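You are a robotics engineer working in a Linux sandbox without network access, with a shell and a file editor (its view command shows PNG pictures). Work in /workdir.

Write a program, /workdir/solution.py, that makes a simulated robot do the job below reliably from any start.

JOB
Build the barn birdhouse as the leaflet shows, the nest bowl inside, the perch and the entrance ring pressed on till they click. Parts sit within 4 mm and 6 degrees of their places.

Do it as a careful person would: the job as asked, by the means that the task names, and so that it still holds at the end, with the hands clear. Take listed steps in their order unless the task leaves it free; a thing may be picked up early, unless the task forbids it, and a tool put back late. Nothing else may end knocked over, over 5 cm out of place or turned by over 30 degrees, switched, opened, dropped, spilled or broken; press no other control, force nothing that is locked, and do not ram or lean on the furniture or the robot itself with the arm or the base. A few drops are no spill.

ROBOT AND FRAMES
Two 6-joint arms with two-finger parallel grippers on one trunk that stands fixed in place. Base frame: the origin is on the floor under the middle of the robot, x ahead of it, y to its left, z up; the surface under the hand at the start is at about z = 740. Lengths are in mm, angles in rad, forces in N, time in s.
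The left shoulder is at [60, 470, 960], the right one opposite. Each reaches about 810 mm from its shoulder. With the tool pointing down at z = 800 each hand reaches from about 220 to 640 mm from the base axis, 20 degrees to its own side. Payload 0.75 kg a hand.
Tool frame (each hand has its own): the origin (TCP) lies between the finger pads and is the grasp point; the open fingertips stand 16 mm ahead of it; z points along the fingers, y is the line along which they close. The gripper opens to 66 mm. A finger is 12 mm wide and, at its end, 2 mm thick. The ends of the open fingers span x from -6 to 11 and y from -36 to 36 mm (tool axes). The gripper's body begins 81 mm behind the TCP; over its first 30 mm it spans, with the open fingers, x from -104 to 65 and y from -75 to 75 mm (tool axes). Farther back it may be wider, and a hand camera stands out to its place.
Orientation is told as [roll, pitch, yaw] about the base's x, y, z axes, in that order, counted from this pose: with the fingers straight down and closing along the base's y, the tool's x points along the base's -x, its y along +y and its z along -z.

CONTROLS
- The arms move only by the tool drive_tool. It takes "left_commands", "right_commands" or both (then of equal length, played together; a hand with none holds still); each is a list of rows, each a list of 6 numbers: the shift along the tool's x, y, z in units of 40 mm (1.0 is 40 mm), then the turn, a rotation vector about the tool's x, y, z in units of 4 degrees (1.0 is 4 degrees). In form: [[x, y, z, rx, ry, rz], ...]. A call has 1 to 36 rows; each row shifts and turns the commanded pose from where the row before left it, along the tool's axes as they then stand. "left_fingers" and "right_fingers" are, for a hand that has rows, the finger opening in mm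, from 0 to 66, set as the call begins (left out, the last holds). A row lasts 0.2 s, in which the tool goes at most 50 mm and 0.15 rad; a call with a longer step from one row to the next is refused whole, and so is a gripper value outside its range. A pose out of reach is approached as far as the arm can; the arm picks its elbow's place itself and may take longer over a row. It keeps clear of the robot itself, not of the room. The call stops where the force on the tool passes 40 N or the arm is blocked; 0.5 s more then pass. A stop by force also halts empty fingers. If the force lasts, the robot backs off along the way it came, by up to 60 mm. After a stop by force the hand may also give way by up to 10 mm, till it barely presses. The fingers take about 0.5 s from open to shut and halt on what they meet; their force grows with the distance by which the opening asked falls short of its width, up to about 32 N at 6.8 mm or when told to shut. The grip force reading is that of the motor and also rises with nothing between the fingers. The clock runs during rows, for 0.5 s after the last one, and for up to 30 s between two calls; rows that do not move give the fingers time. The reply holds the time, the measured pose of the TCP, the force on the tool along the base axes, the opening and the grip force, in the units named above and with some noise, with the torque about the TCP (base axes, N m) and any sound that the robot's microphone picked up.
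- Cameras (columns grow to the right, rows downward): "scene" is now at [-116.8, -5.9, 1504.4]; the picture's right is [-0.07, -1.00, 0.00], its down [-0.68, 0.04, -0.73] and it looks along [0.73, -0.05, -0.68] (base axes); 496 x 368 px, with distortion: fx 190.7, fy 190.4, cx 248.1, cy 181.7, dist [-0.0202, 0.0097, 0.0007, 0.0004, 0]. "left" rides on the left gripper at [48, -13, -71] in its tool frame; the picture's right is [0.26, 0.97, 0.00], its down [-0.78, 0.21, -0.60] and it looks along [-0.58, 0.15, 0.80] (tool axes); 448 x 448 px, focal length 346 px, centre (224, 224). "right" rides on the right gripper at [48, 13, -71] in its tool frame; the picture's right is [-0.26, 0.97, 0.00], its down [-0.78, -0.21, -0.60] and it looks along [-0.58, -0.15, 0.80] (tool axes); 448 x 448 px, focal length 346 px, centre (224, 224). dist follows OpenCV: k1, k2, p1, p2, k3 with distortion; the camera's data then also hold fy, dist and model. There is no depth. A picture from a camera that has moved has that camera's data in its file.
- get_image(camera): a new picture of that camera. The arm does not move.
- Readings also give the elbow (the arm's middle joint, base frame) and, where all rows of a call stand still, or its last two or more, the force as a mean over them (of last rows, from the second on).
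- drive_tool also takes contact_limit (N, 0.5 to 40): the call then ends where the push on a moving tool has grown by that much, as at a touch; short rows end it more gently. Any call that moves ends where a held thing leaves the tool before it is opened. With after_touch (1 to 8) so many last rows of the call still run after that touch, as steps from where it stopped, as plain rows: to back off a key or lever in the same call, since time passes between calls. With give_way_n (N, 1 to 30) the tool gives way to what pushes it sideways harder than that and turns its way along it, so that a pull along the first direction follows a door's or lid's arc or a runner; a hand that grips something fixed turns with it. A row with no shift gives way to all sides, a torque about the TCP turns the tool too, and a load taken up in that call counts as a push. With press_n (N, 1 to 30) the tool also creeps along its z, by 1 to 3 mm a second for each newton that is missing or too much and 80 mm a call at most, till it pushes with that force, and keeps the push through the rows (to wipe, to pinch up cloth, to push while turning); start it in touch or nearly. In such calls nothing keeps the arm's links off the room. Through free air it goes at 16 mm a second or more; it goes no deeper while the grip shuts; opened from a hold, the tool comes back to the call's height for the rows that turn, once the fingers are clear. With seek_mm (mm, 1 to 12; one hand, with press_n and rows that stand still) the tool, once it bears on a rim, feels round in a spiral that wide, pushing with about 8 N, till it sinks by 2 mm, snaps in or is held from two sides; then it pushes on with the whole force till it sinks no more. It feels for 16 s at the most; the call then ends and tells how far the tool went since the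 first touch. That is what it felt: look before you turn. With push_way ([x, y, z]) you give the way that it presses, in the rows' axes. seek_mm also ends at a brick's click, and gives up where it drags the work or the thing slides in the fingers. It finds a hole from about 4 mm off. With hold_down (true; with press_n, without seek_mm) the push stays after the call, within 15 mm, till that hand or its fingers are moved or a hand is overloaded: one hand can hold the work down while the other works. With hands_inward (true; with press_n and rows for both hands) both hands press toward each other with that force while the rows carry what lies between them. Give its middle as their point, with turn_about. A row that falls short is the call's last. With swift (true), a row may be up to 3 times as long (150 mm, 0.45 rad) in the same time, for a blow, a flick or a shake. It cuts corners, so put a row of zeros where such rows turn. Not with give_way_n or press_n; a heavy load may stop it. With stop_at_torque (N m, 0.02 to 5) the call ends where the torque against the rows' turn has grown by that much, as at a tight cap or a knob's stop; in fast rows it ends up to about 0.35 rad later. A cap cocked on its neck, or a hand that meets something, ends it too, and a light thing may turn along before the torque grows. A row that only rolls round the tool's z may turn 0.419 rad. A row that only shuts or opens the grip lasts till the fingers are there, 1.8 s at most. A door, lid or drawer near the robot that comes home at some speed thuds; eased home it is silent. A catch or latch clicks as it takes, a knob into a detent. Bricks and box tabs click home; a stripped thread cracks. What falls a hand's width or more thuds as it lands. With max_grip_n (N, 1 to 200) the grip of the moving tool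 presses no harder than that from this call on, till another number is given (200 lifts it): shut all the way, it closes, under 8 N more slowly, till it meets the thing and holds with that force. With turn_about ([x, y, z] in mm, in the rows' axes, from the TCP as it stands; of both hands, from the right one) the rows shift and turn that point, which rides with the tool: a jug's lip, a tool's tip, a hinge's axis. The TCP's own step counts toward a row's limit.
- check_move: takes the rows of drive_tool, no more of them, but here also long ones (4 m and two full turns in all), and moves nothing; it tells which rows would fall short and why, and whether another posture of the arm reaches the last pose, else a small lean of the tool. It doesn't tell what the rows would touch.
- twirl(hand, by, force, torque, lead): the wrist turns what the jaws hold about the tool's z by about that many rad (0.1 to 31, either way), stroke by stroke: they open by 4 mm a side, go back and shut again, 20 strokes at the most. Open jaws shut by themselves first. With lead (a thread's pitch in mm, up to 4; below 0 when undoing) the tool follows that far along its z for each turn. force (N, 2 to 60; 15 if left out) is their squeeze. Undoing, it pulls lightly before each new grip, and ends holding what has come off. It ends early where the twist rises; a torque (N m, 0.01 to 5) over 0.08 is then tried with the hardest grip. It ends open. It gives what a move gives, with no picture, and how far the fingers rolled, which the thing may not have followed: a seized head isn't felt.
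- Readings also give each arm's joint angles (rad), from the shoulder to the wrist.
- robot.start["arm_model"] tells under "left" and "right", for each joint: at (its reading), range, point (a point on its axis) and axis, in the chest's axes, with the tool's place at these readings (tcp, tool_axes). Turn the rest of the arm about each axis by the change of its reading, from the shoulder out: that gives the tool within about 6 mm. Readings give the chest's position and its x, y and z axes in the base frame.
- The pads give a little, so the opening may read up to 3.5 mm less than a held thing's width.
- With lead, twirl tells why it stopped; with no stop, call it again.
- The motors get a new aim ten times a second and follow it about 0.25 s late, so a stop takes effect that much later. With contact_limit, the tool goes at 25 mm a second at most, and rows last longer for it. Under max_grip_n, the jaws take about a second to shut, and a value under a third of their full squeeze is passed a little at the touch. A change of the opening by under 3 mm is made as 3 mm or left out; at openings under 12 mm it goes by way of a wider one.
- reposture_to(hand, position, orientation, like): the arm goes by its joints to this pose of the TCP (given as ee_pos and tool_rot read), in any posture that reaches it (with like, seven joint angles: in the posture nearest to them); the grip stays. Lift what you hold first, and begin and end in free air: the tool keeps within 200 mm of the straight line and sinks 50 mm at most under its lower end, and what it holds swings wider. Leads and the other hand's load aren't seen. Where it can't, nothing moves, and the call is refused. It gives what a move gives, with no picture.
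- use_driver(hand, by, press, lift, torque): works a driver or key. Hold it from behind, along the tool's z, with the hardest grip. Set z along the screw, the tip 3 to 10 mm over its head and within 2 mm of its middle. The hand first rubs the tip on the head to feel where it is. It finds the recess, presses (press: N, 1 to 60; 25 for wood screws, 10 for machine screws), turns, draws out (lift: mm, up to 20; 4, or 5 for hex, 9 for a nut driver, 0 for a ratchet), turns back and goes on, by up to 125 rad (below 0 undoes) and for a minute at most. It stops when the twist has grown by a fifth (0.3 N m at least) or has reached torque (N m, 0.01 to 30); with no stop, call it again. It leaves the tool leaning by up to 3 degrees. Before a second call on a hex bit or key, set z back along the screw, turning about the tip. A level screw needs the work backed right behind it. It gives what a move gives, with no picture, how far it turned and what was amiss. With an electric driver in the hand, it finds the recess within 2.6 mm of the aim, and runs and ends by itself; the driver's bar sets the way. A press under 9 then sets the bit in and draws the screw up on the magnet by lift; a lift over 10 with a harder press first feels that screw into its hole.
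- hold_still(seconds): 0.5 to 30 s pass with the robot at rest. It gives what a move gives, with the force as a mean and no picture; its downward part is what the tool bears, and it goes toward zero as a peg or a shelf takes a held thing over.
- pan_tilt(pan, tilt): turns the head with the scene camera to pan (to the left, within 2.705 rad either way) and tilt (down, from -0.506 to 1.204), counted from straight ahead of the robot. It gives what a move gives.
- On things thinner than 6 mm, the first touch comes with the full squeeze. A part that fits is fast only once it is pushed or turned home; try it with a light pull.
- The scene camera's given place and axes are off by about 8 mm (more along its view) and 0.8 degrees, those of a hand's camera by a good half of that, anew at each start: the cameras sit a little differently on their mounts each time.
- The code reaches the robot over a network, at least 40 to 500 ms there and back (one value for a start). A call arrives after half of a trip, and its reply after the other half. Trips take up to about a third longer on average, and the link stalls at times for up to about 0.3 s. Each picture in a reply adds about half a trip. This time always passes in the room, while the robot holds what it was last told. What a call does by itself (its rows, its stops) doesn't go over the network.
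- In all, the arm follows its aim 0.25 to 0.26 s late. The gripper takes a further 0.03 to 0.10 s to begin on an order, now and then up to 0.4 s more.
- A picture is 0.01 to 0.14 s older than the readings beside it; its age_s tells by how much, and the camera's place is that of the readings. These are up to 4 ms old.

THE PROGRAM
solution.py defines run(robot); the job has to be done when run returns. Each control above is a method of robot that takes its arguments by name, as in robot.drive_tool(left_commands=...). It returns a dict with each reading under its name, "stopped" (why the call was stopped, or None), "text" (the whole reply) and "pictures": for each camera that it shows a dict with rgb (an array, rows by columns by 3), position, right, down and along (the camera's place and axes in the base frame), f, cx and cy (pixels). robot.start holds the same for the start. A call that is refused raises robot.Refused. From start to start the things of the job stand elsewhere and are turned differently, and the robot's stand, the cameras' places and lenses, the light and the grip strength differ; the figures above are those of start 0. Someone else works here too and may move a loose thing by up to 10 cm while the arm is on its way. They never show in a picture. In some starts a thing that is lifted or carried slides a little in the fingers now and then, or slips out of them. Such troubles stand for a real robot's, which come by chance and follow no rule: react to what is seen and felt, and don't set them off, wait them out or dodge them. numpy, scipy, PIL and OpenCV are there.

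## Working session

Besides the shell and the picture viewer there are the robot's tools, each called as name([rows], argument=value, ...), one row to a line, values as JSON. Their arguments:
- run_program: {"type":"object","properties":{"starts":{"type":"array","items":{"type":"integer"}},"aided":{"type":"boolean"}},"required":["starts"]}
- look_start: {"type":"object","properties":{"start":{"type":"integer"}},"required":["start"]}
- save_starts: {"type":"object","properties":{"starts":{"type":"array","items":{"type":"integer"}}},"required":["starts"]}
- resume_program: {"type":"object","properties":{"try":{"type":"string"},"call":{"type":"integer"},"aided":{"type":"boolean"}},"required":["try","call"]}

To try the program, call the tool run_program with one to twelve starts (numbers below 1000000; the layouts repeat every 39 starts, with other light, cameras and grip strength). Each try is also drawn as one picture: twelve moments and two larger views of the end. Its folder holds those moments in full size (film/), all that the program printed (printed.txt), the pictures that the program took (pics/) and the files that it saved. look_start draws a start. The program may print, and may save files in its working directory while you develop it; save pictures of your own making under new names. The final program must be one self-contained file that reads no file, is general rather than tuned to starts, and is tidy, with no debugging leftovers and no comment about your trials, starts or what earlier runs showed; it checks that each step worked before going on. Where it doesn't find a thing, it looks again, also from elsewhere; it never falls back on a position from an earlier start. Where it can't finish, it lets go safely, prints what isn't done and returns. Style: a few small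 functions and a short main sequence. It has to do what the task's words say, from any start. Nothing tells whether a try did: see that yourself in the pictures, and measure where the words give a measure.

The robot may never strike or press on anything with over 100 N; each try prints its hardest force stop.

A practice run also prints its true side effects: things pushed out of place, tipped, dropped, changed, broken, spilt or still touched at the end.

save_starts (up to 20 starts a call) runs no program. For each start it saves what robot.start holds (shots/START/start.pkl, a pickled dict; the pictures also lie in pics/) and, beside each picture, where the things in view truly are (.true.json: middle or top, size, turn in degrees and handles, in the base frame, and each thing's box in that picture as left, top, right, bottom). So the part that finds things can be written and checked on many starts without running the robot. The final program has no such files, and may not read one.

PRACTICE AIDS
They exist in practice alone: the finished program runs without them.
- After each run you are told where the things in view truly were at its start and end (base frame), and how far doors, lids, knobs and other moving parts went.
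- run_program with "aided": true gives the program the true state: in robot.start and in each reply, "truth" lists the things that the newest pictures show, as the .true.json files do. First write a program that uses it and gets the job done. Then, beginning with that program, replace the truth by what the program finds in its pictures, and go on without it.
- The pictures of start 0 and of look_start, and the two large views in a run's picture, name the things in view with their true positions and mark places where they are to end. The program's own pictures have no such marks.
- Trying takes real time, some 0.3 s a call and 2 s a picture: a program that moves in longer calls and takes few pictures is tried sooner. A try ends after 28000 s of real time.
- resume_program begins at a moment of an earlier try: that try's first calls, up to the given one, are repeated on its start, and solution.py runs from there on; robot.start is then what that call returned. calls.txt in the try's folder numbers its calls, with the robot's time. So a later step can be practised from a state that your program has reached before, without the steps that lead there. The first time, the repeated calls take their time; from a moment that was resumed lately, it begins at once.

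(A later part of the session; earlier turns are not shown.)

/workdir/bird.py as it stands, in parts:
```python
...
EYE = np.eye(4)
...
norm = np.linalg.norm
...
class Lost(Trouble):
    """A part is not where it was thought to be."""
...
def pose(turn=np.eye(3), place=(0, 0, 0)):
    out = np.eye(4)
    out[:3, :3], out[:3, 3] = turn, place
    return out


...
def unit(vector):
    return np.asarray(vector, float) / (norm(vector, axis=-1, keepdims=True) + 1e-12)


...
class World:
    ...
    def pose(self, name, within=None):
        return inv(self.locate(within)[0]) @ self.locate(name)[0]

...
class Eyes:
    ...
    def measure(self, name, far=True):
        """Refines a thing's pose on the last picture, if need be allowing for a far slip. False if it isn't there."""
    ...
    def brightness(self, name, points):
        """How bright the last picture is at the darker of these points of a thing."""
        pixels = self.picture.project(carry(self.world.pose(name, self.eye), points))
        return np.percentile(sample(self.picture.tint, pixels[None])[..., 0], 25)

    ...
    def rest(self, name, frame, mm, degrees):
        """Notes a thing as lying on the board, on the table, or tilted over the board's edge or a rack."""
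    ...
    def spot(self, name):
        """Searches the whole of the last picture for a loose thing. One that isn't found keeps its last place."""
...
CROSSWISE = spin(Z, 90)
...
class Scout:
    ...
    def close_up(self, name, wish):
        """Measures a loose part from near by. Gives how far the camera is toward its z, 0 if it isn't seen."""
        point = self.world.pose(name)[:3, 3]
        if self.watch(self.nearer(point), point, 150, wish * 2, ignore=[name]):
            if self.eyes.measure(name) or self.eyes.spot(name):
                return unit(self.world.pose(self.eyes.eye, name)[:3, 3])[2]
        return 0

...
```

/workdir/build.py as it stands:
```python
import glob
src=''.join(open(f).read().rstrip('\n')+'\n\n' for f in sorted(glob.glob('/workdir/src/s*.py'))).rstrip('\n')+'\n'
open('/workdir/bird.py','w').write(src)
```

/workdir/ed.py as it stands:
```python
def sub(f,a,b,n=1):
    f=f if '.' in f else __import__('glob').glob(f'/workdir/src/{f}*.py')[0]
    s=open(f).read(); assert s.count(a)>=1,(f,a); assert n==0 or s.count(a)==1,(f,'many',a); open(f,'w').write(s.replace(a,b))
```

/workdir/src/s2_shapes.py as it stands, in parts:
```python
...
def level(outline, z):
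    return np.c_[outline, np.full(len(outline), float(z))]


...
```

View /workdir/v/a.png

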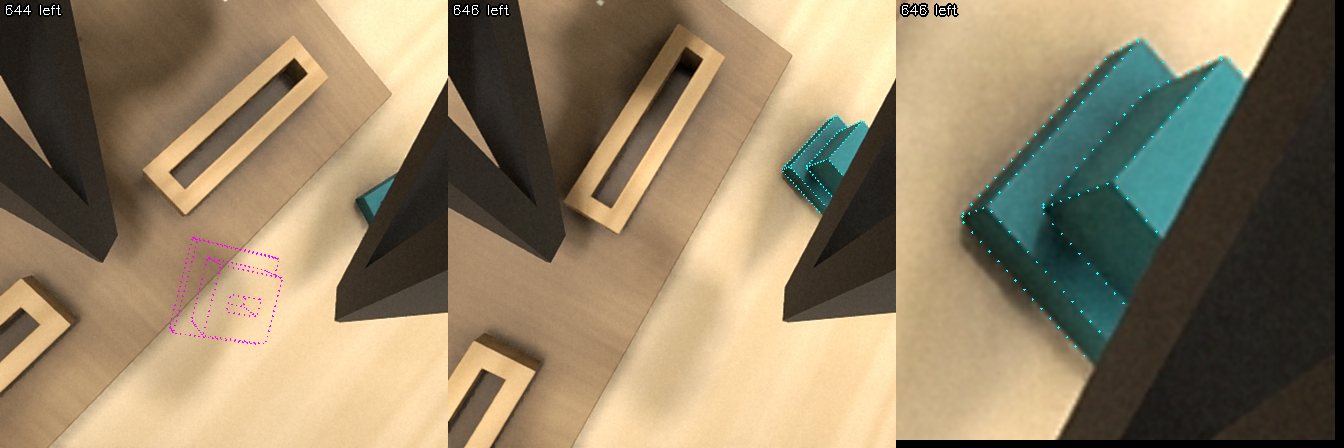

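```bash
cd /workdir && cp -r src src_c13 && cat src/s7_eyes.py src/sb_main.py
```

```text
# ---------------------------------------------------------------- looking and finding

def rests(lift, step, span, lying=EYE):
    return [shift(0, 0, lift) @ spin(Z, yaw) @ lying for yaw in range(0, span, step)]


# For things that lie about: their paint, the area it shows (mm2) and the ways they may rest.
LOOSE = {
    "board": ("red", (5000, 90000), [EYE]),
    "floor": ("green", (2500, 45000), rests(26, 15, 360)),
    "bowl": ("brown", (500, 5000), rests(0, 1, 1)),
    "ring": ("white", (300, 2600), rests(6, 1, 1)),
    "perch": ("yellow", (130, 900), rests(6.5, 15, 360, spin(Y, 90))),
    "beam": ("white", (700, 7500), rests(4, 10, 180) + rests(7, 10, 360, spin(Y, 90))),
    "cupola": ("white", (300, 2600), rests(0, 15, 90)),
    "hat": ("teal", (400, 3000), rests(0, 15, 180)),
}
LEANING = [spin(X, 90)] + [spin(X, tilt) @ spin(Y, roll) for tilt in (68, 40) for roll in range(0, 360, 45)]
ONE_FACE = [rest for lying in LEANING for rest in rests(12, 18, 360, lying @ shift(0, 0, -40))]
EITHER_FACE = ONE_FACE + [rest @ spin(Z, 180) for rest in ONE_FACE]
# The same for things that may have fallen.
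FALLEN = {
    **dict.fromkeys(("far wall", "near wall", "flower gable"), ("red", (1200, 24000), ONE_FACE)),
    **dict.fromkeys(("first panel", "second panel"), ("navy", (2000, 20000), ONE_FACE)),
    "front gable": ("red", (1200, 24000), EITHER_FACE),
    "vane": ("yellow", (200, 2000), EITHER_FACE),
    **{name: (*LOOSE[name][:2], [rest for tilt in tilts for rest in rests(15, 15, 360, spin(X, tilt))])
       for name, tilts in {"bowl": (0, 79, 180), "cupola": (0, 90), "hat": (0, 110, 180)}.items()},
}
STOCK = joined({name: RACKED[name] for name in RACKED if "wall" in name or "gable" in name})
REACH = np.repeat([1, 60], 3)


class Eyes:
    """Takes pictures and keeps the world up to date with them."""

    def __init__(self, robot, world):
        self.robot, self.world, self.fallen = robot, world, set()
        self.cast = {camera: np.zeros(3) for camera in (*HANDS, "scene")}
        self.mount = {}
        for hand in HANDS:
            self.mount[hand] = inv(read_pose(robot.start, hand)) @ Picture(robot.start["pictures"][hand], 0).told
            world.put(hand + " eye", hand, self.mount[hand], spread(4.5, .45))

    def take(self, camera):
        world = self.world
        self.picture = Picture(self.robot.get_image(camera=camera)["pictures"][camera], self.cast[camera])
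        self.eye = camera + " eye"
        if camera in HANDS:
            world.read[camera] = backward(camera, self.picture.told @ inv(self.mount[camera]))
        else:
            world.put(self.eye, None, self.picture.told, spread(7, .8))
        bare = self.backdrop(None)[1].astype(int) == PAINT["board"]
        if bare.sum() > 8000:
            self.cast[camera] += (np.median(self.picture.tint[bare], 0) - MEAN[PAINT["board"]]) * [.15, .4, .4]

    def backdrop(self, without):
        """Rendering of everything known but one thing."""
        world, view = self.world, inv(self.world.pose(self.eye))
        names = [name for name in world.known() + list(HANDS) if name != without]
        near, paints = self.picture.render([(world.shape(name), view @ world.pose(name)) for name in names])
        for hand in HANDS:
            centres, radii = spheres(hand, world.joints(hand)[None], 0)
            for centre, radius in zip(carry(view, centres[0]), radii * .9):
                if radius > 0 and centre[2] > radius * 1.5:
                    place = tuple(self.picture.project(centre).astype(int).tolist())
                    cv2.circle(near, place, int(radius * self.picture.focal / centre[2]), 1 / centre[2], -1)
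        return near, paints

    def fit(self, name, backdrop, shape=None, slack=0, start=np.zeros(6)):
        return Fit(self.picture, shape or self.world.shape(name), self.world.pose(name, self.eye),
                   self.world.doubt(name, self.eye) + slack, backdrop, start)

    def measure(self, name, far=True):
        """Refines a thing's pose on the last picture, if need be allowing for a far slip. False if it isn't there."""
        backdrop, slack, trials = self.backdrop(name), self.world.slack(name), []
        sizes, ways = np.linalg.eigh(slack * np.outer(REACH, REACH))
        starts = [ways[:, k] * sizes[k] ** .5 * share / REACH for k in (-1, -2) for share in (4, -4)]
        tries = [(0, .3, np.zeros(6)), (2.5, .44, np.zeros(6))] + [(6, .51, start) for start in [np.zeros(6), *starts]]
        for scale, least, start in tries[:None if far else 1]:
            fit = self.fit(name, backdrop, slack=slack * scale ** 2, start=start)
            sound = fit.count >= (50 if scale else 20) and fit.fill > (.3 if scale else .15) and fit.surprise < 7
            trials.append(((fit.quality - least) * sound, -len(trials), fit, scale))
            if max(trials)[0] > (.17 if len(trials) < 3 else .06) or trials[0][2].count < 12:
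                break
        margin, _, fit, scale = max(trials)
        self.last, self.scale = fit, _
        if margin > 0:
            self.world.loosen(name, slack * scale ** 2)
            self.world.fuse(name, self.eye, fit)
        return margin > 0

    def brightness(self, name, points):
        """How bright the last picture is at the darker of these points of a thing."""
        pixels = self.picture.project(carry(self.world.pose(name, self.eye), points))
        return np.percentile(sample(self.picture.tint, pixels[None])[..., 0], 25)

    def in_view(self, name):
        centre = carry(self.world.pose(name, self.eye), SHAPES[name].boxes[0].mean(0))
        return 30 < centre[2] < 480 and self.picture.inside(self.picture.project(centre), 0)

    def measure_all(self, names):
        return [name for name in names if name != "board" and self.in_view(name) and self.measure(name, far=False)]

    def ground(self, pixel, z):
        camera = self.world.pose(self.eye)
        ray = camera[:3, :3] @ self.picture.rays(pixel)
        return camera[:3, 3] + ray * (z - camera[2, 3]) / min(ray[2], -.05)

    def traits(self, name):
        return (LOOSE | FALLEN if name in self.fallen else FALLEN | LOOSE)[name]

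    def footing(self, name, point):
        """How high over the board a thing rests at a point: one that has fallen may lie on the floor."""
        onto = name in self.fallen - {"floor"} and (np.abs(carry(inv(self.world.pose("floor")), point)[:2] + [0, 10]) < [80, 90]).all()
        return 26 * onto

    def blobs(self, name, backdrop):
        """Patches of a thing's paint that nothing known accounts for."""
        paint, (least, most), _ = self.traits(name)
        lawn = (backdrop[1].astype(int) == PAINT["green"]) & (name in self.fallen)
        taken = (backdrop[1] >= PAINT["white" if name in {*RACKED, *self.fallen} else "wood"]) & ~lawn
        taken = cv2.dilate(np.uint8(taken), np.ones((5, 5))) > 0
        mask = np.uint8((self.picture.classes == PAINT[paint]) & ~taken)
        mask = cv2.morphologyEx(mask, cv2.MORPH_OPEN, np.ones((2, 2)))
        merged = cv2.dilate(mask, np.ones((13, 13) if name in ("board", "floor", *RACKED) else (3, 3)))
        count, labels = cv2.connectedComponents(merged)
        found, furniture = [], self.world.obstacles(HULLS, ground=False)
        for blob in [(labels == k) & (mask > 0) for k in range(1, count) if (labels == k).sum() > 25]:
            middle = np.argwhere(blob).mean(0)[::-1]
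            place = self.ground(middle, BOARD + 15 + self.footing(name, self.ground(middle, BOARD + 35)))
            area = blob.sum() * (carry(inv(self.world.pose(self.eye)), place)[2] / self.picture.focal) ** 2
            clear = distances(place + Z * 20 * (name in self.fallen), furniture) > 0
            if clear and least < area < most and 190 < place[0] < 800 and -720 < place[1] < 560:
                found.append((area, place, blob))
        return sorted(found, key=lambda item: -item[0])[:5]

    def overlay(self, name, shape, frame, blob, backdrop):
        """Slides a resting shape under a blob. Gives how well the two agree, and the pose."""
        view, middle, agree = inv(self.world.pose(self.eye)), np.argwhere(blob).mean(0)[::-1], 0
        for _ in range(2):
            near, paints = self.picture.render([(shape, view @ frame)], backdrop)
            shown = (paints.astype(int) == PAINT[self.traits(name)[0]]) & (near > backdrop[0])
            shown &= (paints % 1 < .25) | (self.traits(name)[0] != "white")
            if not shown.any():
                return 0, frame
            centre = np.argwhere(shown).mean(0)[::-1]
            frame = shift(self.ground(middle, BOARD + 15) - self.ground(centre, BOARD + 15)) @ frame
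            shown = np.roll(shown, np.rint(middle - centre).astype(int), (1, 0))
            agree = (shown & blob).sum() / (shown | blob).sum()
        return agree, frame

    def rest(self, name, frame, mm, degrees):
        """Notes a thing as lying on the board, on the table, or tilted over the board's edge or a rack."""
        sink, tilt, ground = .4, .3, "board" if name == "floor" else None
        if name not in ("board", "floor"):
            hull = carry(inv(self.world.pose("board")) @ frame, HULLS[name])
            beyond = (np.abs(hull[:, :2]) - [170, 400]).max(1)
            drop = 6 if beyond.min() > 4 else 2 if beyond.max() > -4 else 0
            drop = -self.footing(name, frame[:3, 3]) or drop
            frame = shift(0, 0, -drop - hull[:, 2].min()) @ frame
            sink, tilt, ground = (2.5, 8, None) if drop == 2 else (.7, .7, None if drop > 0 else "board")
        if name in RACKED or name == "floor" and name in self.fallen:
            frame, sink, tilt = shift(0, 0, 3) @ frame, 7, 8
        turn = adjoint(inv(frame) @ shift(carry(frame, SHAPES[name].boxes[0].mean(0) * (name in RACKED))))
        cover = turn @ spread((mm, mm, sink), (tilt, tilt, degrees)) @ turn.T
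        self.world.put(name, ground, inv(self.world.pose(ground)) @ frame, cover)

    def guesses(self, name, shape, backdrop):
        """Resting poses under the patches of a thing's paint, each with how well it covers its patch."""
        for _, place, blob in self.blobs(name, backdrop):
            if name in ("board", "floor") or not (blob[[1, -2]].any() or blob[:, [1, -2]].any()):
                middle = shift(place - ((80, 250, 15) if name == "board" else (0, 0, 15)))
                laid = [self.overlay(name, shape, middle @ rest, blob, backdrop) for rest in self.traits(name)[2]]
                laid.sort(key=lambda item: -item[0])
                yield from [item for item in laid[:6] if item[0] > max(.3, laid[0][0] * .6)]

    def spot(self, name):
        """Searches the whole of the last picture for a loose thing. One that isn't found keeps its last place."""
        world = self.world
        former = world.pose(name) if name in world.parent else None
        mounted = {part: world.base[part] for part, holder in world.parent.items() if holder == name}
        shape = STOCK if name == "board" else joined({name: EYE, **mounted})
        world.forget(name)
        backdrop, trials = self.backdrop(name), []
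        guesses = list(self.guesses(name, shape, backdrop))
        if name == "floor" and mounted:
            guesses += [(1, shift(x, y, 0) @ former) for x, y in itertools.product((0, -40, 40), repeat=2)]
        if name in RACKED:
            guesses += [(1, world.pose("board") @ RACKED[name])]
        if name == "beam":
            guesses += [(agree, frame @ shift(Y * y)) for agree, frame in guesses[:4] for y in (-40, 40)]
        for agree, frame in guesses:
            self.rest(name, frame, 15 if name in ("board", "floor") else 6, 2 if name == "board" else 8)
            fit = self.fit(name, backdrop, shape)
            alone = self.picture.render([(shape, fit.frame)])[0]
            whole = self.picture.inside(self.picture.project(carry(fit.frame, shape.edges[:, 0])), 0).mean()
            whole *= (alone > backdrop[0]).sum() / ((alone > 0).sum() + 1)
            sure = min(1, fit.count / 40, whole / .8, fit.fill / .5)
            trials.append((fit.quality * sure + agree * .15, fit, frame))
            world.forget(name)
        score, fit, frame = max(trials, key=lambda trial: trial[0], default=(0, None, None))
        log('spot score', name, round(score, 2))
        found = score > (.62 if self.traits(name)[0] == "white" else .5)
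        if found:
            self.rest(name, frame, 25, 12)
            world.fuse(name, self.eye, fit)
        elif former is not None:
            self.rest(name, former, 8, 4)
        return found

    def glimpses(self, name):
        """Places on the last picture where a thing that isn't found may be."""
        return [(name, place) for _, place, _ in self.blobs(name, self.backdrop(name))[:2]]


def run(robot):
    builder = Builder(robot)
    try:
        builder.survey()
        for name in PARTS:
            builder.mount(name)
        builder.return_board()
        undone = builder.review()
    except (Trouble, robot.Refused) as trouble:
        print("Stopped:", trouble)
        undone = [name for name in PARTS if name not in builder.places]
    builder.retire()
    print("Not in place: " + ", ".join(undone) if undone else "The birdhouse is built.")
```

```bash
cd /workdir && cat src/s8_plan.py
```

```text
# ---------------------------------------------------------------- grasps, places and plans

BACK_OFF, RACK_OPENING, MEETING = 45, 46, (340, 0, 1100)
LEANS = (-55, -45, -35, -20, 0, 10, 20, 30, 38, 45)


def holds(points, leans=LEANS, yaws=(0,), liked=20, base=EYE):
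    """Tool poses in a part's frame that close along its y and lean about it, with a cost for each."""
    return [(base @ spin(Z, yaw) @ pose(DOWN, point) @ spin(Y, lean) @ shift(-PAD), abs(lean - liked) / 15 + .7 * k)
            for yaw in yaws for k, point in enumerate(points) for lean in leans]


class Part:
    """How a part is held, and where and how it goes in. Place and mouth are in the floor's frame.

    Spare grasps serve only to move the part about on the board."""

    def __init__(self, width, grasps, alike, place=EYE, mouth=EYE, depth=0, half=(0, 0), play=24, lift=32, spare=()):
        self.width, self.opening, self.lift = width, min(width + play, OPEN), lift
        self.grasps, self.costs = map(np.array, zip(*grasps, *spare))
        self.spare = np.arange(len(self.grasps)) >= len(grasps)
        self.alike = np.array([spin(Z, yaw) for yaw in range(0, 360, alike)])
        self.place, self.mouth, self.depth, self.half = place, mouth, depth, np.array(half)


def wall_part(x):
    grasps = holds([(5, 0, 86), (25, 0, 86)], range(10, 71, 10), liked=40)
    return Part(8, grasps, 180, shift(x, 0, 0) @ spin(Z, 90), shift(x, 0, 0), TAB, (4, 28))


def gable_part(y, alike):
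    grasps = holds([(29, 0, 104), (42, 0, 96)], range(10, 81, 10), range(0, alike, 180), 45)
    return Part(8, grasps, alike, shift(0, y, 0), shift(0, y, 0), TAB, (36, 4), play=30)


def on_slope(side, along, out):
    x, z = EAVE + along * UPHILL + out * OUTWARD
    return shift(side * x, 0, z) @ spin(Y, side * SLOPE)


def panel_part(side):
    grasps = holds([(69, 0, 14), (69, 0, 0)], range(30, 91, 10), liked=55)
    place = on_slope(side, 20.65, 4) @ spin(Y, -side * 90) @ spin(Z, 90)
    return Part(8, grasps, 180, place, on_slope(side, 24.85, 11), 11, (8, 58))


def lying_plate(width, narrows, play, leans=(-45, -32, -18, 0, 18, 32, 45), top=4.5):
    """How a plate that lies on either face is held: across a narrow place, along the x of that place's frame."""
    bases = [narrow @ spin(X, face) @ CROSSWISE for narrow in narrows for face in (90, -90)]
    return Part(width, [hold for base in bases for hold in holds([(0, 0, top)], leans, (0, 180), 0, base)], 360, play=play, lift=45)


def on_front(out, z):
    return shift(0, -58 - out, z) @ UPRIGHT


def on_ridge(z, yaw=0):
    return shift(0, 0, NOTCH + z) @ spin(Z, yaw)


CROSSWISE = spin(Z, 90)
PARTS = {
    "floor": Part(29, holds([(0, -33.3, -2), (0, 33.3, -2)], LEANS[2:-1], range(0, 360, 90), 10), 360, play=8, lift=42),
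    "bowl": Part(52, holds([(0, 0, 24)]) + holds([(0, 0, 28)], (-60, -55, 35), liked=0), 10, shift(0, 0, -14), EYE, 14, (21, 21)),
    "far wall": wall_part(54), "near wall": wall_part(-54),
    "flower gable": gable_part(54, 180), "front gable": gable_part(-54, 360),
    "perch": Part(13, holds([(8, 0, 2.5)], (30, 38), (0,), 38, spin(Y, -90))
                  + holds([(-8, 0, 2.5)], (-55, -48), (180,), 0, spin(Y, -90)), 15,
                  on_front(18, PEG), on_front(8.8, PEG), 8.8, (3, 3),
                  play=16, spare=holds([(x, 0, 2.5) for x in (0, 10, -10)], LEANS[2:], (0, 180), 10, spin(Y, -90))),
    "ring": Part(48, holds([(0, 0, 2.5)], liked=0), 15, on_front(6, HOLE), on_front(6, HOLE), 6, (17, 17)),
    "beam": Part(13, holds([(x, 0, 15) for x in (0, 25, -25, 50, -50)], base=CROSSWISE), 180,
                 on_ridge(0), on_ridge(11), 11, (7, 58), spare=holds([(2.5, 0, 33)], (35, 45, 55), liked=0)),
    "first panel": panel_part(1), "second panel": panel_part(-1),
    "cupola": Part(28, holds([(0, 0, 17)]), 90, on_ridge(24), on_ridge(35), 11, (5, 5)),
    "hat": Part(26, holds([(0, 0, 18.5)], yaws=(0, 90)), 180, on_ridge(52), on_ridge(59), 7, (5, 5)),
    "vane": Part(49, holds([(0, 1, 31)], base=CROSSWISE) + holds([(0, -1, 31)], base=inv(CROSSWISE)), 360,
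                 on_ridge(75.5, 180), on_ridge(75.5), 12.7, (6, 3)),
}
# How parts that have toppled are held, to be passed on to the other hand.
TOPPLED = {
    **dict.fromkeys(("far wall", "near wall"), lying_plate(56, [shift(0, 0, -9.5)], 10)),
    **dict.fromkeys(("flower gable", "front gable"), lying_plate(16, [on_slope(side, 24.85, 9) for side in (1, -1)], 16)),
    **dict.fromkeys(("first panel", "second panel"), lying_plate(17, [shift(x, 0, 4.2) for x in (67.5, -67.5)], 6, (-18, 0, 18))),
    "vane": lying_plate(12, [shift(0, 0, -8.5)], 18, top=5),
    "beam": lying_plate(28, [shift(0, y, 10) @ spin((1, 1, 1), -120) for y in (20, -20, 40, -40)], 14, top=7),
    "bowl": Part(43, holds([(0, 0, 5)], range(75, 286, 15), liked=180), 15),
    "cupola": Part(28, holds([(0, 0, 5)], range(75, 286, 15), liked=180), 90),
    "hat": Part(38, holds([(0, 0, 2)], range(75, 286, 15), liked=180), 90),
}
GABLES = ["flower gable", "front gable"]
ROOF = ["beam", "first panel", "second panel", "cupola", "hat", "vane"]
HOSTS = {"perch": GABLES[1:], "ring": GABLES[1:], "beam": GABLES, "first panel": GABLES, "second panel": GABLES,
         "cupola": ["beam"], "hat": ["cupola"], "vane": ["hat"]}
# For the parts that click: how the fingers lie for the squeeze, how far they stay back from its middle,
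# their opening, and their width at the click.
PINCHES = {"perch": (holds([(0, 0, 0)], (5,), (180,), 5, shift(0, -73, PEG)), 5.5, OPEN, 43),
           "ring": (holds([(0, 0, 0)], range(-50, -19, 5), (0,), -40, shift(0, -61, HOLE)), 21, 42, 19)}
RING_HOLD = unit((-.24, .34, .91))


def pinching(world, name, hand):
    """The tool's pose on the floor for squeezing a part home against the front gable."""
    (grasps, short, opening, _), options = PINCHES[name], []
    room = Room(world, hand, [name] + GABLES[1:] * (name == "perch"))
    for grasp, cost in grasps:
        grasp = grasp @ shift(0, 0, -short)
        tool = world.pose("floor") @ grasp
        joints = backward(hand, [tool @ shift(0, 0, -back) for back in range(0, 61, 10)])
        value = min(leeway(joints).min() * 60, room.clearance(joints, opening).min() * 2, 3)
        options += [(value - cost - 2 * world.tried(tool), len(options), grasp)] * int(value > -4)
    if not options:
        raise Trouble(f"there is no room to press the {name} on")
    log('pinching', max(options)[:2])
    return max(options)[2]


def ease(world, name, frame, way=Z * 30, rough=False, part=None, rivals=PARK):
    """How much room (mm) there is to hold a part at a pose, by hand, like pose and grasp; negative if none."""
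    part, values = part or PARTS[name], []
    tools = (frame @ part.alike)[:, None] @ part.grasps
    for hand in HANDS:
        joints = backward(hand, np.stack([tools, tools @ shift(0, 0, -BACK_OFF), shift(way) @ tools], 2))
        value = np.minimum(leeway(joints).min(2) * 80, 12)
        if not rough and (value > 0).any():
            room = Room(world, hand, [name], rivals[OTHER[hand]])
            clear = room.clearance(joints[value > 0].reshape(-1, 6), part.opening, nimble=3)
            value[value > 0] = np.minimum(value[value > 0], clear.reshape(-1, 3).min(1))
        value[world.tried(tools)] = -1
        awkward = (joints[:, :, 0, [3, 5]] ** 2).sum(-1) / 30 + np.maximum(1.1 - joints[..., 2].min(2), 0)
        if name == "floor":
            value = np.minimum(value, np.maximum(75 - 60 * joints[:, :, 0, 1], 4))
        values.append(value / (1 + awkward))
    return np.array(values)


def ease_at_place(world, name, site):
    """The ease of putting a part in. The ring is held so that the other hand gets at it."""
    part = PARTS[name]
    way = (site @ part.mouth)[:3, 2] * (part.depth + 15)
    askew = ((part.place @ part.alike)[:, None] @ part.grasps)[..., :3, 0] @ RING_HOLD < .98
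    return np.where(part.spare | askew & (name == "ring"), -20, ease(world, name, site @ part.place, way))


class Move:
    """The easiest hand and grasp for carrying a part, from the ease at both ends."""

    def __init__(self, part, picking, placing):
        self.part, value = part, np.minimum(picking.max(1), placing.max(1))
        side, grasp = np.unravel_index((value - part.costs + 20 * (value > 1) + 10 * (value > 2.5)).argmax(), value.shape)
        like = part.alike[picking[side, :, grasp].argmax()]
        self.ease, self.hand, self.grasp = value[side, grasp], HANDS[side], like @ part.grasps[grasp]
        self.turn = part.alike[placing[side, :, grasp].argmax()] @ inv(like)


def foreseen(world, name, site):
    """The world as it should be when a part's turn comes."""
    future = copy.deepcopy(world)
    for earlier in itertools.takewhile(lambda other: other != name, PARTS):
        future.put(earlier, None, site @ PARTS[earlier].place, 0)
    return future


def mounting(world, name, site):
    future = foreseen(world, name, site)
    return Move(PARTS[name], ease(future, name, future.pose(name)), ease_at_place(future, name, site))


def raising(world, name):
    picking = ease(world, name, world.pose(name), part=TOPPLED[name])
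    return Move(TOPPLED[name], picking, picking)


def passing(world, name, site):
    """The posture in which the holding hand offers a part, and the other hand's move that takes it to its place."""
    giver, options = world.parent[name], []
    held, placing = world.pose(name, giver), ease_at_place(foreseen(world, name, site), name, site)
    placing[HANDS.index(giver)] = -20
    tools = shift(MEETING) @ VIEWS[::7] @ shift(-carry(held, SHAPES[name].boxes[0].mean(0)))
    rows = backward(giver, np.stack([tools, tools @ shift(0, 0, -BACK_OFF)], 1))
    rows = rows[(leeway(rows).min(1) > .1) & (Room(world, giver, [name]).clearance(rows[:, 0], OPEN) > 25), 0]
    for joints in sorted(rows, key=lambda joints: norm((joints - world.joints(giver)) * LEVERS)):
        picking = ease(world, name, forward(giver, joints) @ held, Z * 0, rivals=PARK | {giver: joints})
        move = Move(PARTS[name], picking - 4, placing)
        options.append((move.ease, -len(options), joints, move))
        if move.ease > 5.5:
            break
    if not options or max(options)[0] < -3:
        raise Trouble(f"the {name} can't be passed on")
    log('passing', len(options), max(options)[:3])
    return max(options)[2:]


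def crowded(world, name, rest, stands, margin):
    """Whether anything is within the margin round a part that rests on the board at each of these stands."""
    flat = carry(rest, HULLS[name])
    spans = zip(flat.min(0)[:2] - margin + 8, flat.max(0)[:2] + margin - 8)
    grid = level(list(itertools.product(*[np.linspace(a, b, 2 + int((b - a) / 16)) for a, b in spans])), 9)
    points = grid @ stands[:, :3, :3].transpose(0, 2, 1) + stands[:, None, :3, 3]
    return distances(points, world.obstacles([name], ground=False)).min(1) < 8


def resting_places(world, name, rest, site, margin):
    """Free poses on the board for a loose part."""
    spots = np.array([shift(x, y, 0) for x in range(-140, 141, 20) for y in range(-375, 376, 25)])
    yaws = np.array([spin(Z, yaw) for yaw in range(0, 1 if name in ("bowl", "ring") else 360, 30)])
    stands = (spots[:, None] @ yaws).reshape(-1, 4, 4)
    corners = np.array(list(itertools.product(*carry(rest, SHAPES[name].boxes[0]).T)))
    corners = corners @ stands[:, :3, :3].transpose(0, 2, 1) + stands[:, None, :3, 3]
    stands = world.pose("board") @ stands[(np.abs(corners[..., :2]) < [190 if name == "floor" else 162, 392]).all((1, 2))]
    if name == "floor":
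        return stands[~crowded(world, name, rest, stands, 10)] @ rest
    stands = stands[~crowded(world, name, rest, stands, margin)]
    return stands[~crowded(foreseen(world, name, site), name, rest, stands, margin)] @ rest


def relays(world, name, part, rest, site, goal, margin):
    """Moves to resting places, each with the lesser of its own ease and that of going on to the goal."""
    source, future = world.pose(name), foreseen(world, name, site)
    picking, near, ranked = ease(world, name, source, part=part), site if name == "floor" else source, []
    places = resting_places(world, name, rest, site, margin)
    for frame in sorted(places, key=lambda frame: np.dot(gap(frame, near), (1, .5)))[:900]:
        there = {held: ease(world, name, frame, rough=True, part=held).max(1) for held in {part, PARTS[name]}}
        first, second = np.minimum(picking.max(1), there[part]).max(), np.minimum(there[PARTS[name]], goal.max(1)).max()
        if first > 1:
            ranked.append((-min(first, second, 8), len(ranked), frame))
    for _, rank, frame in sorted(ranked)[:60]:
        move = Move(part, picking, ease(world, name, frame, part=part))
        if move.ease > 1:
            value = min(move.ease, Move(PARTS[name], ease(future, name, frame), goal).ease)
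            yield value, -rank, move, frame @ move.turn
            if value > 6:
                return


def relay(world, name, site):
    """A move to a resting place from which a part gets on more easily. Gives the move and the pose, or None."""
    goal = ease_at_place(foreseen(world, name, site), name, site)
    for margin in (40, 16):
        options = list(relays(world, name, PARTS[name], LOOSE[name][2][0], site, goal, margin))
        if options and max(options)[0] > 2.5 or name == "floor":
            break
    if not options and name == "beam":
        by_peg = np.where(PARTS[name].spare, 12, -20) + 0 * goal
        options = list(relays(world, name, TOPPLED[name], shift(0, 0, 7) @ spin(Y, 90), site, by_peg, 16))
    return max(options)[2:] if options else None


def skid(world, hand, load):
    """Joint rows that slide the gripped floor over the board till the shoulder has the strength to lift it."""
    tool, room, options = world.pose(hand), Room(world, hand, ["floor"]), []
    for angle, steps in itertools.product(range(0, 360, 15), range(1, 18)):
        rows = backward(hand, [shift(spin(Z, angle)[:3, 0] * 10 * k + Z * 8) @ tool for k in range(steps)])
        options.append((max(rows[-1, 1] - 1.06, 0) * 200 + steps, len(options), rows))
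    least = min(room.clearance(options[0][2], 29, load)[0] - .5, 6)
    return next(rows for *_, rows in sorted(options) if room.clearance(rows, 29, load).min() > least)


def handle(world, racks, way):
    """The hand and the tool's pose on the board for sliding it along a way by one of these racks, or None."""
    options = []
    for rack, hand in itertools.product(racks, HANDS):
        base, end = shift(RACKED[rack][:2, 3], 0) @ CROSSWISE, RACKS[rack][1] / 2 - 12
        grasps, costs = map(np.array, zip(*holds([(0, 0, 10), (end, 0, 10)], LEANS[4:], (0, 180), 20, base)))
        tools, room = world.pose("board") @ grasps, Room(world, hand, rival=PARK[OTHER[hand]])
        joints = backward(hand, np.stack([tools, shift(way + unit(way) * 18) @ tools, tools @ shift(0, 0, -BACK_OFF)], 1))
        for grasp, cost, rows in zip(grasps, costs, joints):
            clear = room.clearance(rows[::2], RACK_OPENING).min()
            options.append((min(leeway(rows).min() * 40, clear * 4, 14) - cost, len(options), hand, grasp))
    log('handle', max(options)[:3])
    return max(options)[2:] if max(options)[0] > 0 else None


VIEWS = np.array([spin(Z, azimuth) @ spin(Y, 90 + elevation) @ spin(Z, roll) for azimuth in range(0, 360, 15)
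                  for elevation in (12, 25, 38, 50, 62, 75) for roll in range(0, 360, 30)])


def nudging(world, hand, gable):
    """The tool's pose on the floor with the tips of its shut fingers on the outside of an upright gable."""
    inward = -unit(PARTS[gable].place[:3, 3])
    turns = VIEWS[VIEWS[:, :3, 2] @ inward > .65]
    tips = np.vstack([finger_section(0, side, 16) for side in (-1, 1)])
    foremost = tips[(inward @ turns[:, :3, :3] @ tips.T).argmax(1)]
    tools = shift(Z * 96 - X * 38 - inward * 58) @ turns @ np.array([shift(-tip) for tip in foremost])
    joints = backward(hand, world.pose("floor") @ np.stack([shift(-back * inward) @ tools for back in (0, 14, 40)], 1))
    clear = Room(world, hand).clearance(joints[:, 1], 0, nimble=3)
    value = np.minimum(np.minimum(leeway(joints).min(1) * 80, clear - 14), 12)
    if value.max() < 0:
        raise Trouble(f"there is no room to touch the {gable}")
    log('nudging', value.max())
    return tools[(value + tools[:, :3, 2] @ inward * 8 - np.abs(joints[:, 0, [3, 5]]).sum(1)).argmax()], inward


def vantages(world, hand, point, distance, wish, unlike=(), ignore=()):
    """Postures with a free view of a point, best first: along the wished direction, and unlike earlier ones."""
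    reaches = [shift(point) @ VIEWS @ shift(0, 0, -distance * scale) for scale in (1, 1.3)]
    cameras = np.vstack(reaches) @ spin(X, -11)
    joints = backward(hand, cameras @ inv(world.pose(hand + " eye", hand)))
    cost = norm(unit(point - cameras[:, :3, 3]) - unit(wish), axis=1) * norm(wish) * 1500
    cost += norm((joints - world.joints(hand)) * LEVERS, axis=1) * .4 + np.repeat([0, 250], len(VIEWS))
    if len(unlike):
        cost -= norm((joints[:, None] - unlike) * [1.5, 1.5, 1.5, 1, 1.5, .6], axis=2).min(1) * 500
    room, sight = Room(world, hand), Room(world, hand, ignore)
    for k in sorted(np.flatnonzero(leeway(joints) > .06), key=cost.__getitem__):
        ray = point + np.outer(np.linspace(25, distance * .8, 20), unit(cameras[k, :3, 3] - point))
        if sight.free(ray).min() > 4 and room.clearance(joints[k], OPEN)[0] > 28:
            yield joints[k]
```

```bash
cd /workdir && python - <<'E'
from ed import sub
sub('s9','''        """Measures a loose part from near by. Gives how far the camera is toward its z, 0 if it isn't seen."""''','''        """Measures a loose part from near by. Gives how far the camera is toward its z, 0 if it isn't seen there."""''')
sub('s9','''            if self.eyes.measure(name) or self.eyes.spot(name):
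                return unit(''','''            if (self.eyes.measure(name) or self.eyes.spot(name)) and norm(self.world.pose(name)[:3, 3] - point) < 20:
                return unit(''')
sub('s9','''        if not any(self.close_up("hat", wish - Z) > .45 for wish in (0, X * .4, Y * .4)):
            raise Lost("hat")
        along, across = [self.eyes.brightness("hat", level(np.outer([-5, 5], way), 23.5)) for way in np.eye(2)]
        log('orient hat', along, across)
        self.eyes.rest("hat", self.world.pose("hat") @ (EYE if along < across else CROSSWISE), 1, 2)
''','''        for wish in (0, X * .4, Y * .4, 0):
            if self.close_up("hat", wish - Z) > .45:
                along, across = [self.eyes.brightness("hat", level(np.outer([-5, 5], way), 23.5)) for way in np.eye(2)]
                log('orient hat', along, across)
                if abs(along - across) > .5:
                    return self.eyes.rest("hat", self.world.pose("hat") @ (EYE if along < across else CROSSWISE), 1, 2)
        raise Lost("hat")
''')
E
python build.py; grep -n "beam" runs/041_start277/log.txt | cut -c1-150 | head -40; cat tr.py; cat src/s2_shapes.py
```

```text
9:[11 36s] spot score beam 0
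21:[14 48s] spot score beam 0
29:[17 58s] spot score beam 0
40:[25 93s] spot score beam 0
44:[27 98s] spot score beam 0
51:[30 111s] spot score beam 0
59:[32 117s] spot score beam 0
63:[35 128s] spot score beam 0
72:[37 132s] spot score beam 0
77:[40 144s] spot score beam 0
82:[42 148s] spot score beam 0
86:[44 152s] spot score beam 0
90:[48 168s] spot score beam 0
92:[50 171s] spot score beam 0
97:[53 183s] spot score beam 0
102:[55 186s] spot score beam 0
108:[59 202s] spot score beam 1.05
109:[59 202s]     l spot beam: [726. 220. 747.] yaw -180 (4.0s)
709:[410 832s] plan beam right -15.3 z [ 0.    0.34 -0.94]
710:[410 832s] raising beam right -16.4 z [-0.01 -0.   -1.  ]
711:[410 832s] TROUBLE the beam is out of reach
712:[410 832s] plan beam right -15.3 z [ 0.    0.34 -0.94]
713:[410 832s] raising beam right -16.4 z [-0.01 -0.   -1.  ]
714:[410 832s] TROUBLE the beam is out of reach
715:[410 832s] plan beam right -15.3 z [ 0.    0.34 -0.94]
716:[410 832s] raising beam right -16.4 z [-0.01 -0.   -1.  ]
717:[410 832s] TROUBLE the beam is out of reach
718:[410 832s] plan beam right -15.3 z [ 0.    0.34 -0.94]
719:[410 832s] raising beam right -16.4 z [-0.01 -0.   -1.  ]
720:[410 832s] TROUBLE the beam is out of reach
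721:[410 832s] plan beam right -15.3 z [ 0.    0.34 -0.94]
722:[410 832s] raising beam right -16.4 z [-0.01 -0.   -1.  ]
723:[410 832s] TROUBLE the beam is out of reach
724:[410 832s] plan beam right -15.3 z [ 0.    0.34 -0.94]
725:[410 832s] raising beam right -16.4 z [-0.01 -0.   -1.  ]
726:[410 832s] TROUBLE the beam is out of reach
739:bird.Trouble: the beam is out of reach
"""truth layouts as frames"""
from dv import *
ab={'birdhouse floor':'floor','nest bowl':'bowl','ridge beam':'beam','wooden cupola':'cupola','cupola roof':'hat','entrance ring':'ring','wooden perch':'perch','birdhouse project board':'board'}
def frames(things):
    out={}
    for x in things:
        n=ab.get(x['name']); c=np.array(x['centre']); R=spin(Z,x['yaw'])
        if n=='board': out[n]=shift(c[:2],746)@spin(Z,x['yaw']+90)
        elif n=='floor': out[n]=shift(c)@R@shift(0,10,13)
        elif n=='perch': out[n]=shift(c[:2],752.5)@R@spin(X,90)
        elif n=='beam': out[n]=shift(c)@R@(spin(Y,90) if x['tilt']>45 else EYE)@shift(0,0,-15.5)
        elif n: out[n]=shift(c)@R@shift(0,0,{'bowl':-17,'cupola':-17.5,'hat':-11.75,'ring':0}[n])
    return out
def layout(s):
    d={}
    for c in ('scene','left','right'): d.update(frames(json.load(open(f'/workdir/shots/{s%39}/pics/000_{c}.true.json'))['things']))
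    for n,f in RACKED.items(): d[n]=d['board']@f
    return d
def world_of(d):
    w=World()
    for h in HANDS: w.read[h]=PARK[h]; w.opening[h]=66
    for n,f in d.items(): w.put(n,None,f,spread(1,1))
    return w

# ---------------------------------------------------------------- the kit's shapes

UPRIGHT = spin(X, 90)
SLOPE = 30
EAVE = np.array([58, 105.4])
UPHILL = np.array([-np.cos(np.radians(SLOPE)), np.sin(np.radians(SLOPE))])
OUTWARD = np.array([UPHILL[1], -UPHILL[0]])
NOTCH, HOLE, PEG, TAB = 123.5, 88.3, 46.3, 12.6


def rect(width, height, x=0, y=0):
    return np.array([[-1, -1], [1, -1], [1, 1], [-1, 1]]) * [width / 2, height / 2] + [x, y]


def circle(radius, x=0, y=0, corners=28):
    angle = np.arange(corners) * 2 * np.pi / corners
    return np.c_[x + radius * np.cos(angle), y + radius * np.sin(angle)]


def mirrored(half):
    return np.vstack([half, (np.array(half) * [-1, 1])[::-1]])


def level(outline, z):
    return np.c_[outline, np.full(len(outline), float(z))]


class Shape:
    """Painted faces and sampled edges for the cameras, boxes for clearance."""

    def __init__(self, *boxes):
        self.faces, self.edges = [], np.zeros((0, 3, 3))
        self.boxes = np.array(boxes, float).reshape(-1, 2, 3)

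    def edge(self, start, end, facing=np.zeros(3)):
        count = max(1, round(norm(end - start) / 2))
        points = start + np.outer((np.arange(count) + .5) / count, end - start)
        rows = np.stack(np.broadcast_arrays(points, unit(end - start), facing), 1)
        self.edges = np.concatenate([self.edges, rows])

    def loop(self, corners):
        for start, end in zip(corners, np.roll(corners, -1, 0)):
            self.edge(start, end)
        return self

    def face(self, outline, z, paint, frame=EYE, holes=()):
        loops = [carry(frame, level(loop, z)) for loop in [outline, *holes]]
        self.faces.append((loops, paint))
        for corners in loops:
            self.loop(corners)
        return self

    def skirt(self, low, high, paint, frame=EYE):
        low, high = carry(frame, low), carry(frame, high)
        for i in range(len(low)):
            self.faces.append(([np.array([low[i - 1], low[i], high[i], high[i - 1]])], paint))
            before, after = unit(low[i - 1] - low[i - 2]), unit(low[i] - low[i - 1])
            rounded = before @ after > .9
            facing = unit(np.cross(before + after, high[i - 1] - low[i - 1]))
            self.edge(low[i - 1], high[i - 1], facing * rounded)
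        return self

    def prism(self, outline, z0, z1, paint, side=None, frame=EYE, holes=(), ends=((), ())):
        self.face(outline, z0, paint, frame, [*holes, *ends[0]])
        self.face(outline, z1, paint, frame, [*holes, *ends[1]])
        for loop in [outline, *holes]:
            self.skirt(level(loop, z0), level(loop, z1), side or paint, frame)
        return self

    def pit(self, outline, z0, z1, paint):
        return self.skirt(level(outline, z0), level(outline, z1), paint).face(outline, z1, paint)

    def decal(self, outline, paint, layer=1, holes=()):
        for side in (-1, 1):
            self.face(outline, side * (4 + .03 * layer), paint, UPRIGHT, holes)
        return self

    def hull(self):
        """Points on the boxes' surfaces, to test the clearance of a carried part."""
        grids = [itertools.product(*[np.linspace(a, b, 2 + int((b - a) / 14)) for a, b in box.T])
                 for box in self.boxes]
        return np.array(list(itertools.chain(*grids)))


def floor_shape():
    slots = [rect(72.7, 8.7, 0, s * 54) for s in (-1, 1)] + [rect(8.7, 56.7, s * 54) for s in (-1, 1)]
    shape = Shape([(-80, -100, -26), (80, 80, 0)])
    lawn, seat = rect(160, 180, 0, -10), circle(22.6)
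    shape.face(lawn, 0, "green", holes=slots + [seat]).pit(lawn, 0, -26, "wood")
    for slot in slots:
        shape.pit(slot, 0, -13, "shade")
    shape.pit(seat, 0, -14, "wood").face(rect(100, 100), .03, "wood", holes=[seat])
    return shape.face(rect(32, 41.6, 0, -79.2), .03, "wood")


def wall_shape():
    outline = mirrored([(27, -TAB), (28, 1 - TAB), (28, 0), (49.5, 0), (49.5, 103.5)])
    shape = Shape([(-49.5, -4, 0), (49.5, 4, 103.5)], [(-28, -4, -TAB), (28, 4, 0)])
    shape.prism(outline, -4, 4, "red", "white", UPRIGHT).decal(rect(35, 35, 0, 60.4), "white")
    for a in (-1, 1):
        shape.decal(rect(4.2, 103.5, a * 47.4, 51.75), "white")
        for b in (-1, 1):
            shape.decal(rect(14, 14, a * 8, 60.4 + b * 8), "navy", 2)
    return shape


def gable_shape(front):
    roof = [(0, 0), (17, 0), (17, 10), (18, 11), (31.7, 11), (32.7, 10), (32.7, 0), (58.3, 0)]
    half = [(35, -TAB), (36, 1 - TAB), (36, 0), (58, 0)]
    half += [EAVE + s * UPHILL + h * OUTWARD for s, h in roof] + [(7.5, NOTCH)]
    boxes = [[(-58, -4, 0), (58, 4, 108)], [(-36, -4, -TAB), (36, 4, 0)], [(-48, -4, 108), (48, 4, NOTCH)],
             [(7.5, -4, NOTCH), (40, 4, 133)], [(-40, -4, NOTCH), (-7.5, 4, 133)]]
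    if front:
        boxes += [[(-16, -10, HOLE - 16), (16, -4, HOLE + 16)], [(-3, -13, PEG - 3), (3, -4, PEG + 3)]]
    holes = [circle(14, 0, HOLE)] if front else []
    shape = Shape(*boxes).prism(mirrored(half), -4, 4, "red", "white", UPRIGHT, holes)
    for side in (-1, 1):
        shape.decal(rect(4.6, 104, side * 55.7, 52), "white")
    if front:
        shape.prism(circle(17.1, 0, HOLE), 4.03, 10, "wood", frame=UPRIGHT, holes=holes)
        shape.prism(circle(3, 0, PEG, 16), 4.03, 12.8, "wood", frame=UPRIGHT)
    return shape


def panel_shape():
    holes = [rect(9.7, 16.3, side * 54.2, 4.2) for side in (-1, 1)]
    return Shape([(-76, -4, -37), (76, 4, 37)]).prism(rect(152, 74), -4, 4, "navy", None, UPRIGHT, holes)


def beam_shape():
    shape = Shape([(-7, -76, 0), (7, 76, 24)], [(-7, -49, -4), (7, 49, 0)], [(-5, -5, 24), (5, 5, 35)])
    shape.prism(rect(14, 152), 0, 24, "white").pit(rect(14, 98), 0, -4, "white")
    return shape.prism(rect(10, 10), 24.03, 35, "wood")


def cupola_shape():
    socket = rect(10.8, 10.8)
    shape = Shape([(-14, -14, 0), (14, 14, 28)], [(-5, -5, 28), (5, 5, 35)])
    shape.prism(rect(28, 28), 0, 28, "white", ends=([socket], [])).pit(socket, 0, 11, "shade")
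    return shape.prism(rect(10, 10), 28.03, 35, "wood")


def hat_shape():
    socket, slot = rect(10.6, 10.6), rect(12.8, 6.6)
    shape = Shape([(-19, -19, 0), (19, 19, 7.5)], [(-13, -13, 7.5), (13, 13, 23.5)])
    shape.prism(rect(38, 38), 0, 7.5, "teal", ends=([socket], [])).pit(socket, 0, 7.5, "deep")
    shape.prism(rect(26, 26), 7.53, 23.5, "teal", ends=([], [slot]))
    return shape.pit(slot, 23.5, 10.5, "deep")


def vane_shape():
    outline = [(4.2, -12.7), (6, -10.9), (6, 0), (9, 0), (9, 3.7), (7, 6.7), (16.5, 14.8), (17.8, 29),
               (23.6, 31.7), (16.7, 40.3), (11.5, 40.5), (7, 33), (4.2, 23.5), (-6, 24), (-13, 33),
               (-17.5, 38.7), (-25.4, 32.5), (-23.7, 18.3), (-14.8, 13.4), (-7, 6.7), (-9, 3.7), (-9, 0),
               (-6, 0), (-6, -10.9), (-4.2, -12.7)]
    shape = Shape([(-25, -3, 13), (23, 3, 40)], [(-9, -3, 0), (9, 3, 13)], [(-6, -3, -12.7), (6, 3, 0)])
    return shape.prism(np.array(outline), -3, 3, "yellow", frame=UPRIGHT)


def ring_shape():
    shape = Shape([(-24, -10, -6), (24, 10, 6)], [(-10, -24, -6), (10, 24, 6)], [(-18, -18, -6), (18, 18, 6)])
    return shape.prism(circle(24), -6, 6, "white", holes=[circle(17.3)])


def perch_shape():
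    rim, socket, cap = circle(6.5, corners=20), circle(3.3, corners=16), circle(5, corners=20)
    shape = Shape([(-6, -6, -18), (6, 6, 18)]).face(rim, -18, "yellow", holes=[socket])
    shape.skirt(level(rim, -18), level(rim, 16.5), "yellow").pit(socket, -18, -8, "ochre")
    return shape.skirt(level(rim, 16.5), level(cap, 18), "yellow").face(cap, 18, "yellow")


def bowl_shape():
    foot, rim, lining = circle(21.3), circle(27.8), circle(18.7)
    shape = Shape([(-26, -12, 13), (26, 12, 34)], [(-12, -26, 13), (12, 26, 34)], [(-20, -20, 0), (20, 20, 34)])
    shape.faces += Shape().skirt(level(lining, 5), level(rim * .96, 34.3), "brown").faces
    shape.skirt(level(foot, 13), level(foot, 0), "brown").face(lining, 5, "lining")
    return shape.skirt(level(foot, 13), level(rim, 34.3), "brown").loop(level(rim, 34.3))


def finger_section(opening, side, z):
    """The four corners of a finger's cross-section at z in the tool's frame."""
    share = (16 - z) / 51
    back, front, inner, outer = np.array([-1.2, 8.8, 0, 1.8]) + share * np.array([-18.2, 10.1, 4.9, 22.6])
    corners = np.array([(back, inner), (front, inner), (front, outer), (back, outer)])
    return level((corners + [0, opening / 2]) * [1, side], z)


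def fingers_shape(opening):
    shape = Shape()
    for side in (-1, 1):
        tip, middle, root = [finger_section(opening, side, z) for z in (16, -30, -62)]
        shape.skirt(tip, middle, "black").face(tip[:, :2], 16, "black")
        shape.faces += Shape().skirt(middle, root, "black").faces
    return shape


def board_shape():
    """The project board with its racks, the table under it, the leaflet behind it, and the wall and the cloth to its right."""
    shape = Shape([(-999, -999, -99), (999, 999, -6)], [(-170, -400, -6), (170, 400, 0)])
    shape.face(rect(340, 800), 0, "board")
    for name, size in RACKS.items():
        x, y = RACKED[name][:2, 3]
        shape.prism(rect(*size, x, y), .03, 12, "wood")
        shape.boxes = np.r_[shape.boxes, [level(rect(*size, x, y), 0)[[0, 2]] + [[0, 0, 0], [0, 0, 12]]]]
    steps = [[(near + 28 * k, -20 - half, 67 * k - 6), (400, half - 20, 67 * k + 61)]
             for k in range(4) for near, half in ((200, 230), (218, 310))]
    shape.boxes = np.r_[shape.boxes, steps, [[(-999, -999, -99), (999, -662, 999)], [(230, -999, -99), (999, -450, 80)]]]
    return shape


def joined(frames):
    """One shape of several parts at these poses."""
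    shape = Shape()
    for name, frame in frames.items():
        part = SHAPES[name]
        shape.faces += [([carry(frame, loop) for loop in loops], paint) for loops, paint in part.faces]
        shape.edges = np.r_[shape.edges, part.edges @ frame[:3, :3].T + np.outer([1, 0, 0], frame[:3, 3])]
    return shape


BOARD = 746
RACKED = {name: shift(x, y, z) @ spin(Z, yaw) for name, x, y, z, yaw in [
    ("far wall", 30, 322, TAB, -90), ("near wall", 30, 178, TAB, -90),
    ("flower gable", 130, 325, TAB, -90), ("front gable", 130, 180, TAB, -90),
    ("first panel", 60, -255, 37, -90), ("second panel", 130, -255, 37, -90), ("vane", -25, -202, 12.7, 90)]}
RACKS = {"far wall": (25, 73), "near wall": (25, 73), "flower gable": (25, 89), "front gable": (25, 89),
         "first panel": (25, 169), "second panel": (25, 169), "vane": (23, 29)}
SHAPES = {
    "floor": floor_shape(), "bowl": bowl_shape(), "far wall": wall_shape(), "near wall": wall_shape(),
    "flower gable": gable_shape(False), "front gable": gable_shape(True), "perch": perch_shape(),
    "ring": ring_shape(), "beam": beam_shape(), "first panel": panel_shape(), "second panel": panel_shape(),
    "cupola": cupola_shape(), "hat": hat_shape(), "vane": vane_shape(), "board": board_shape()}
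```

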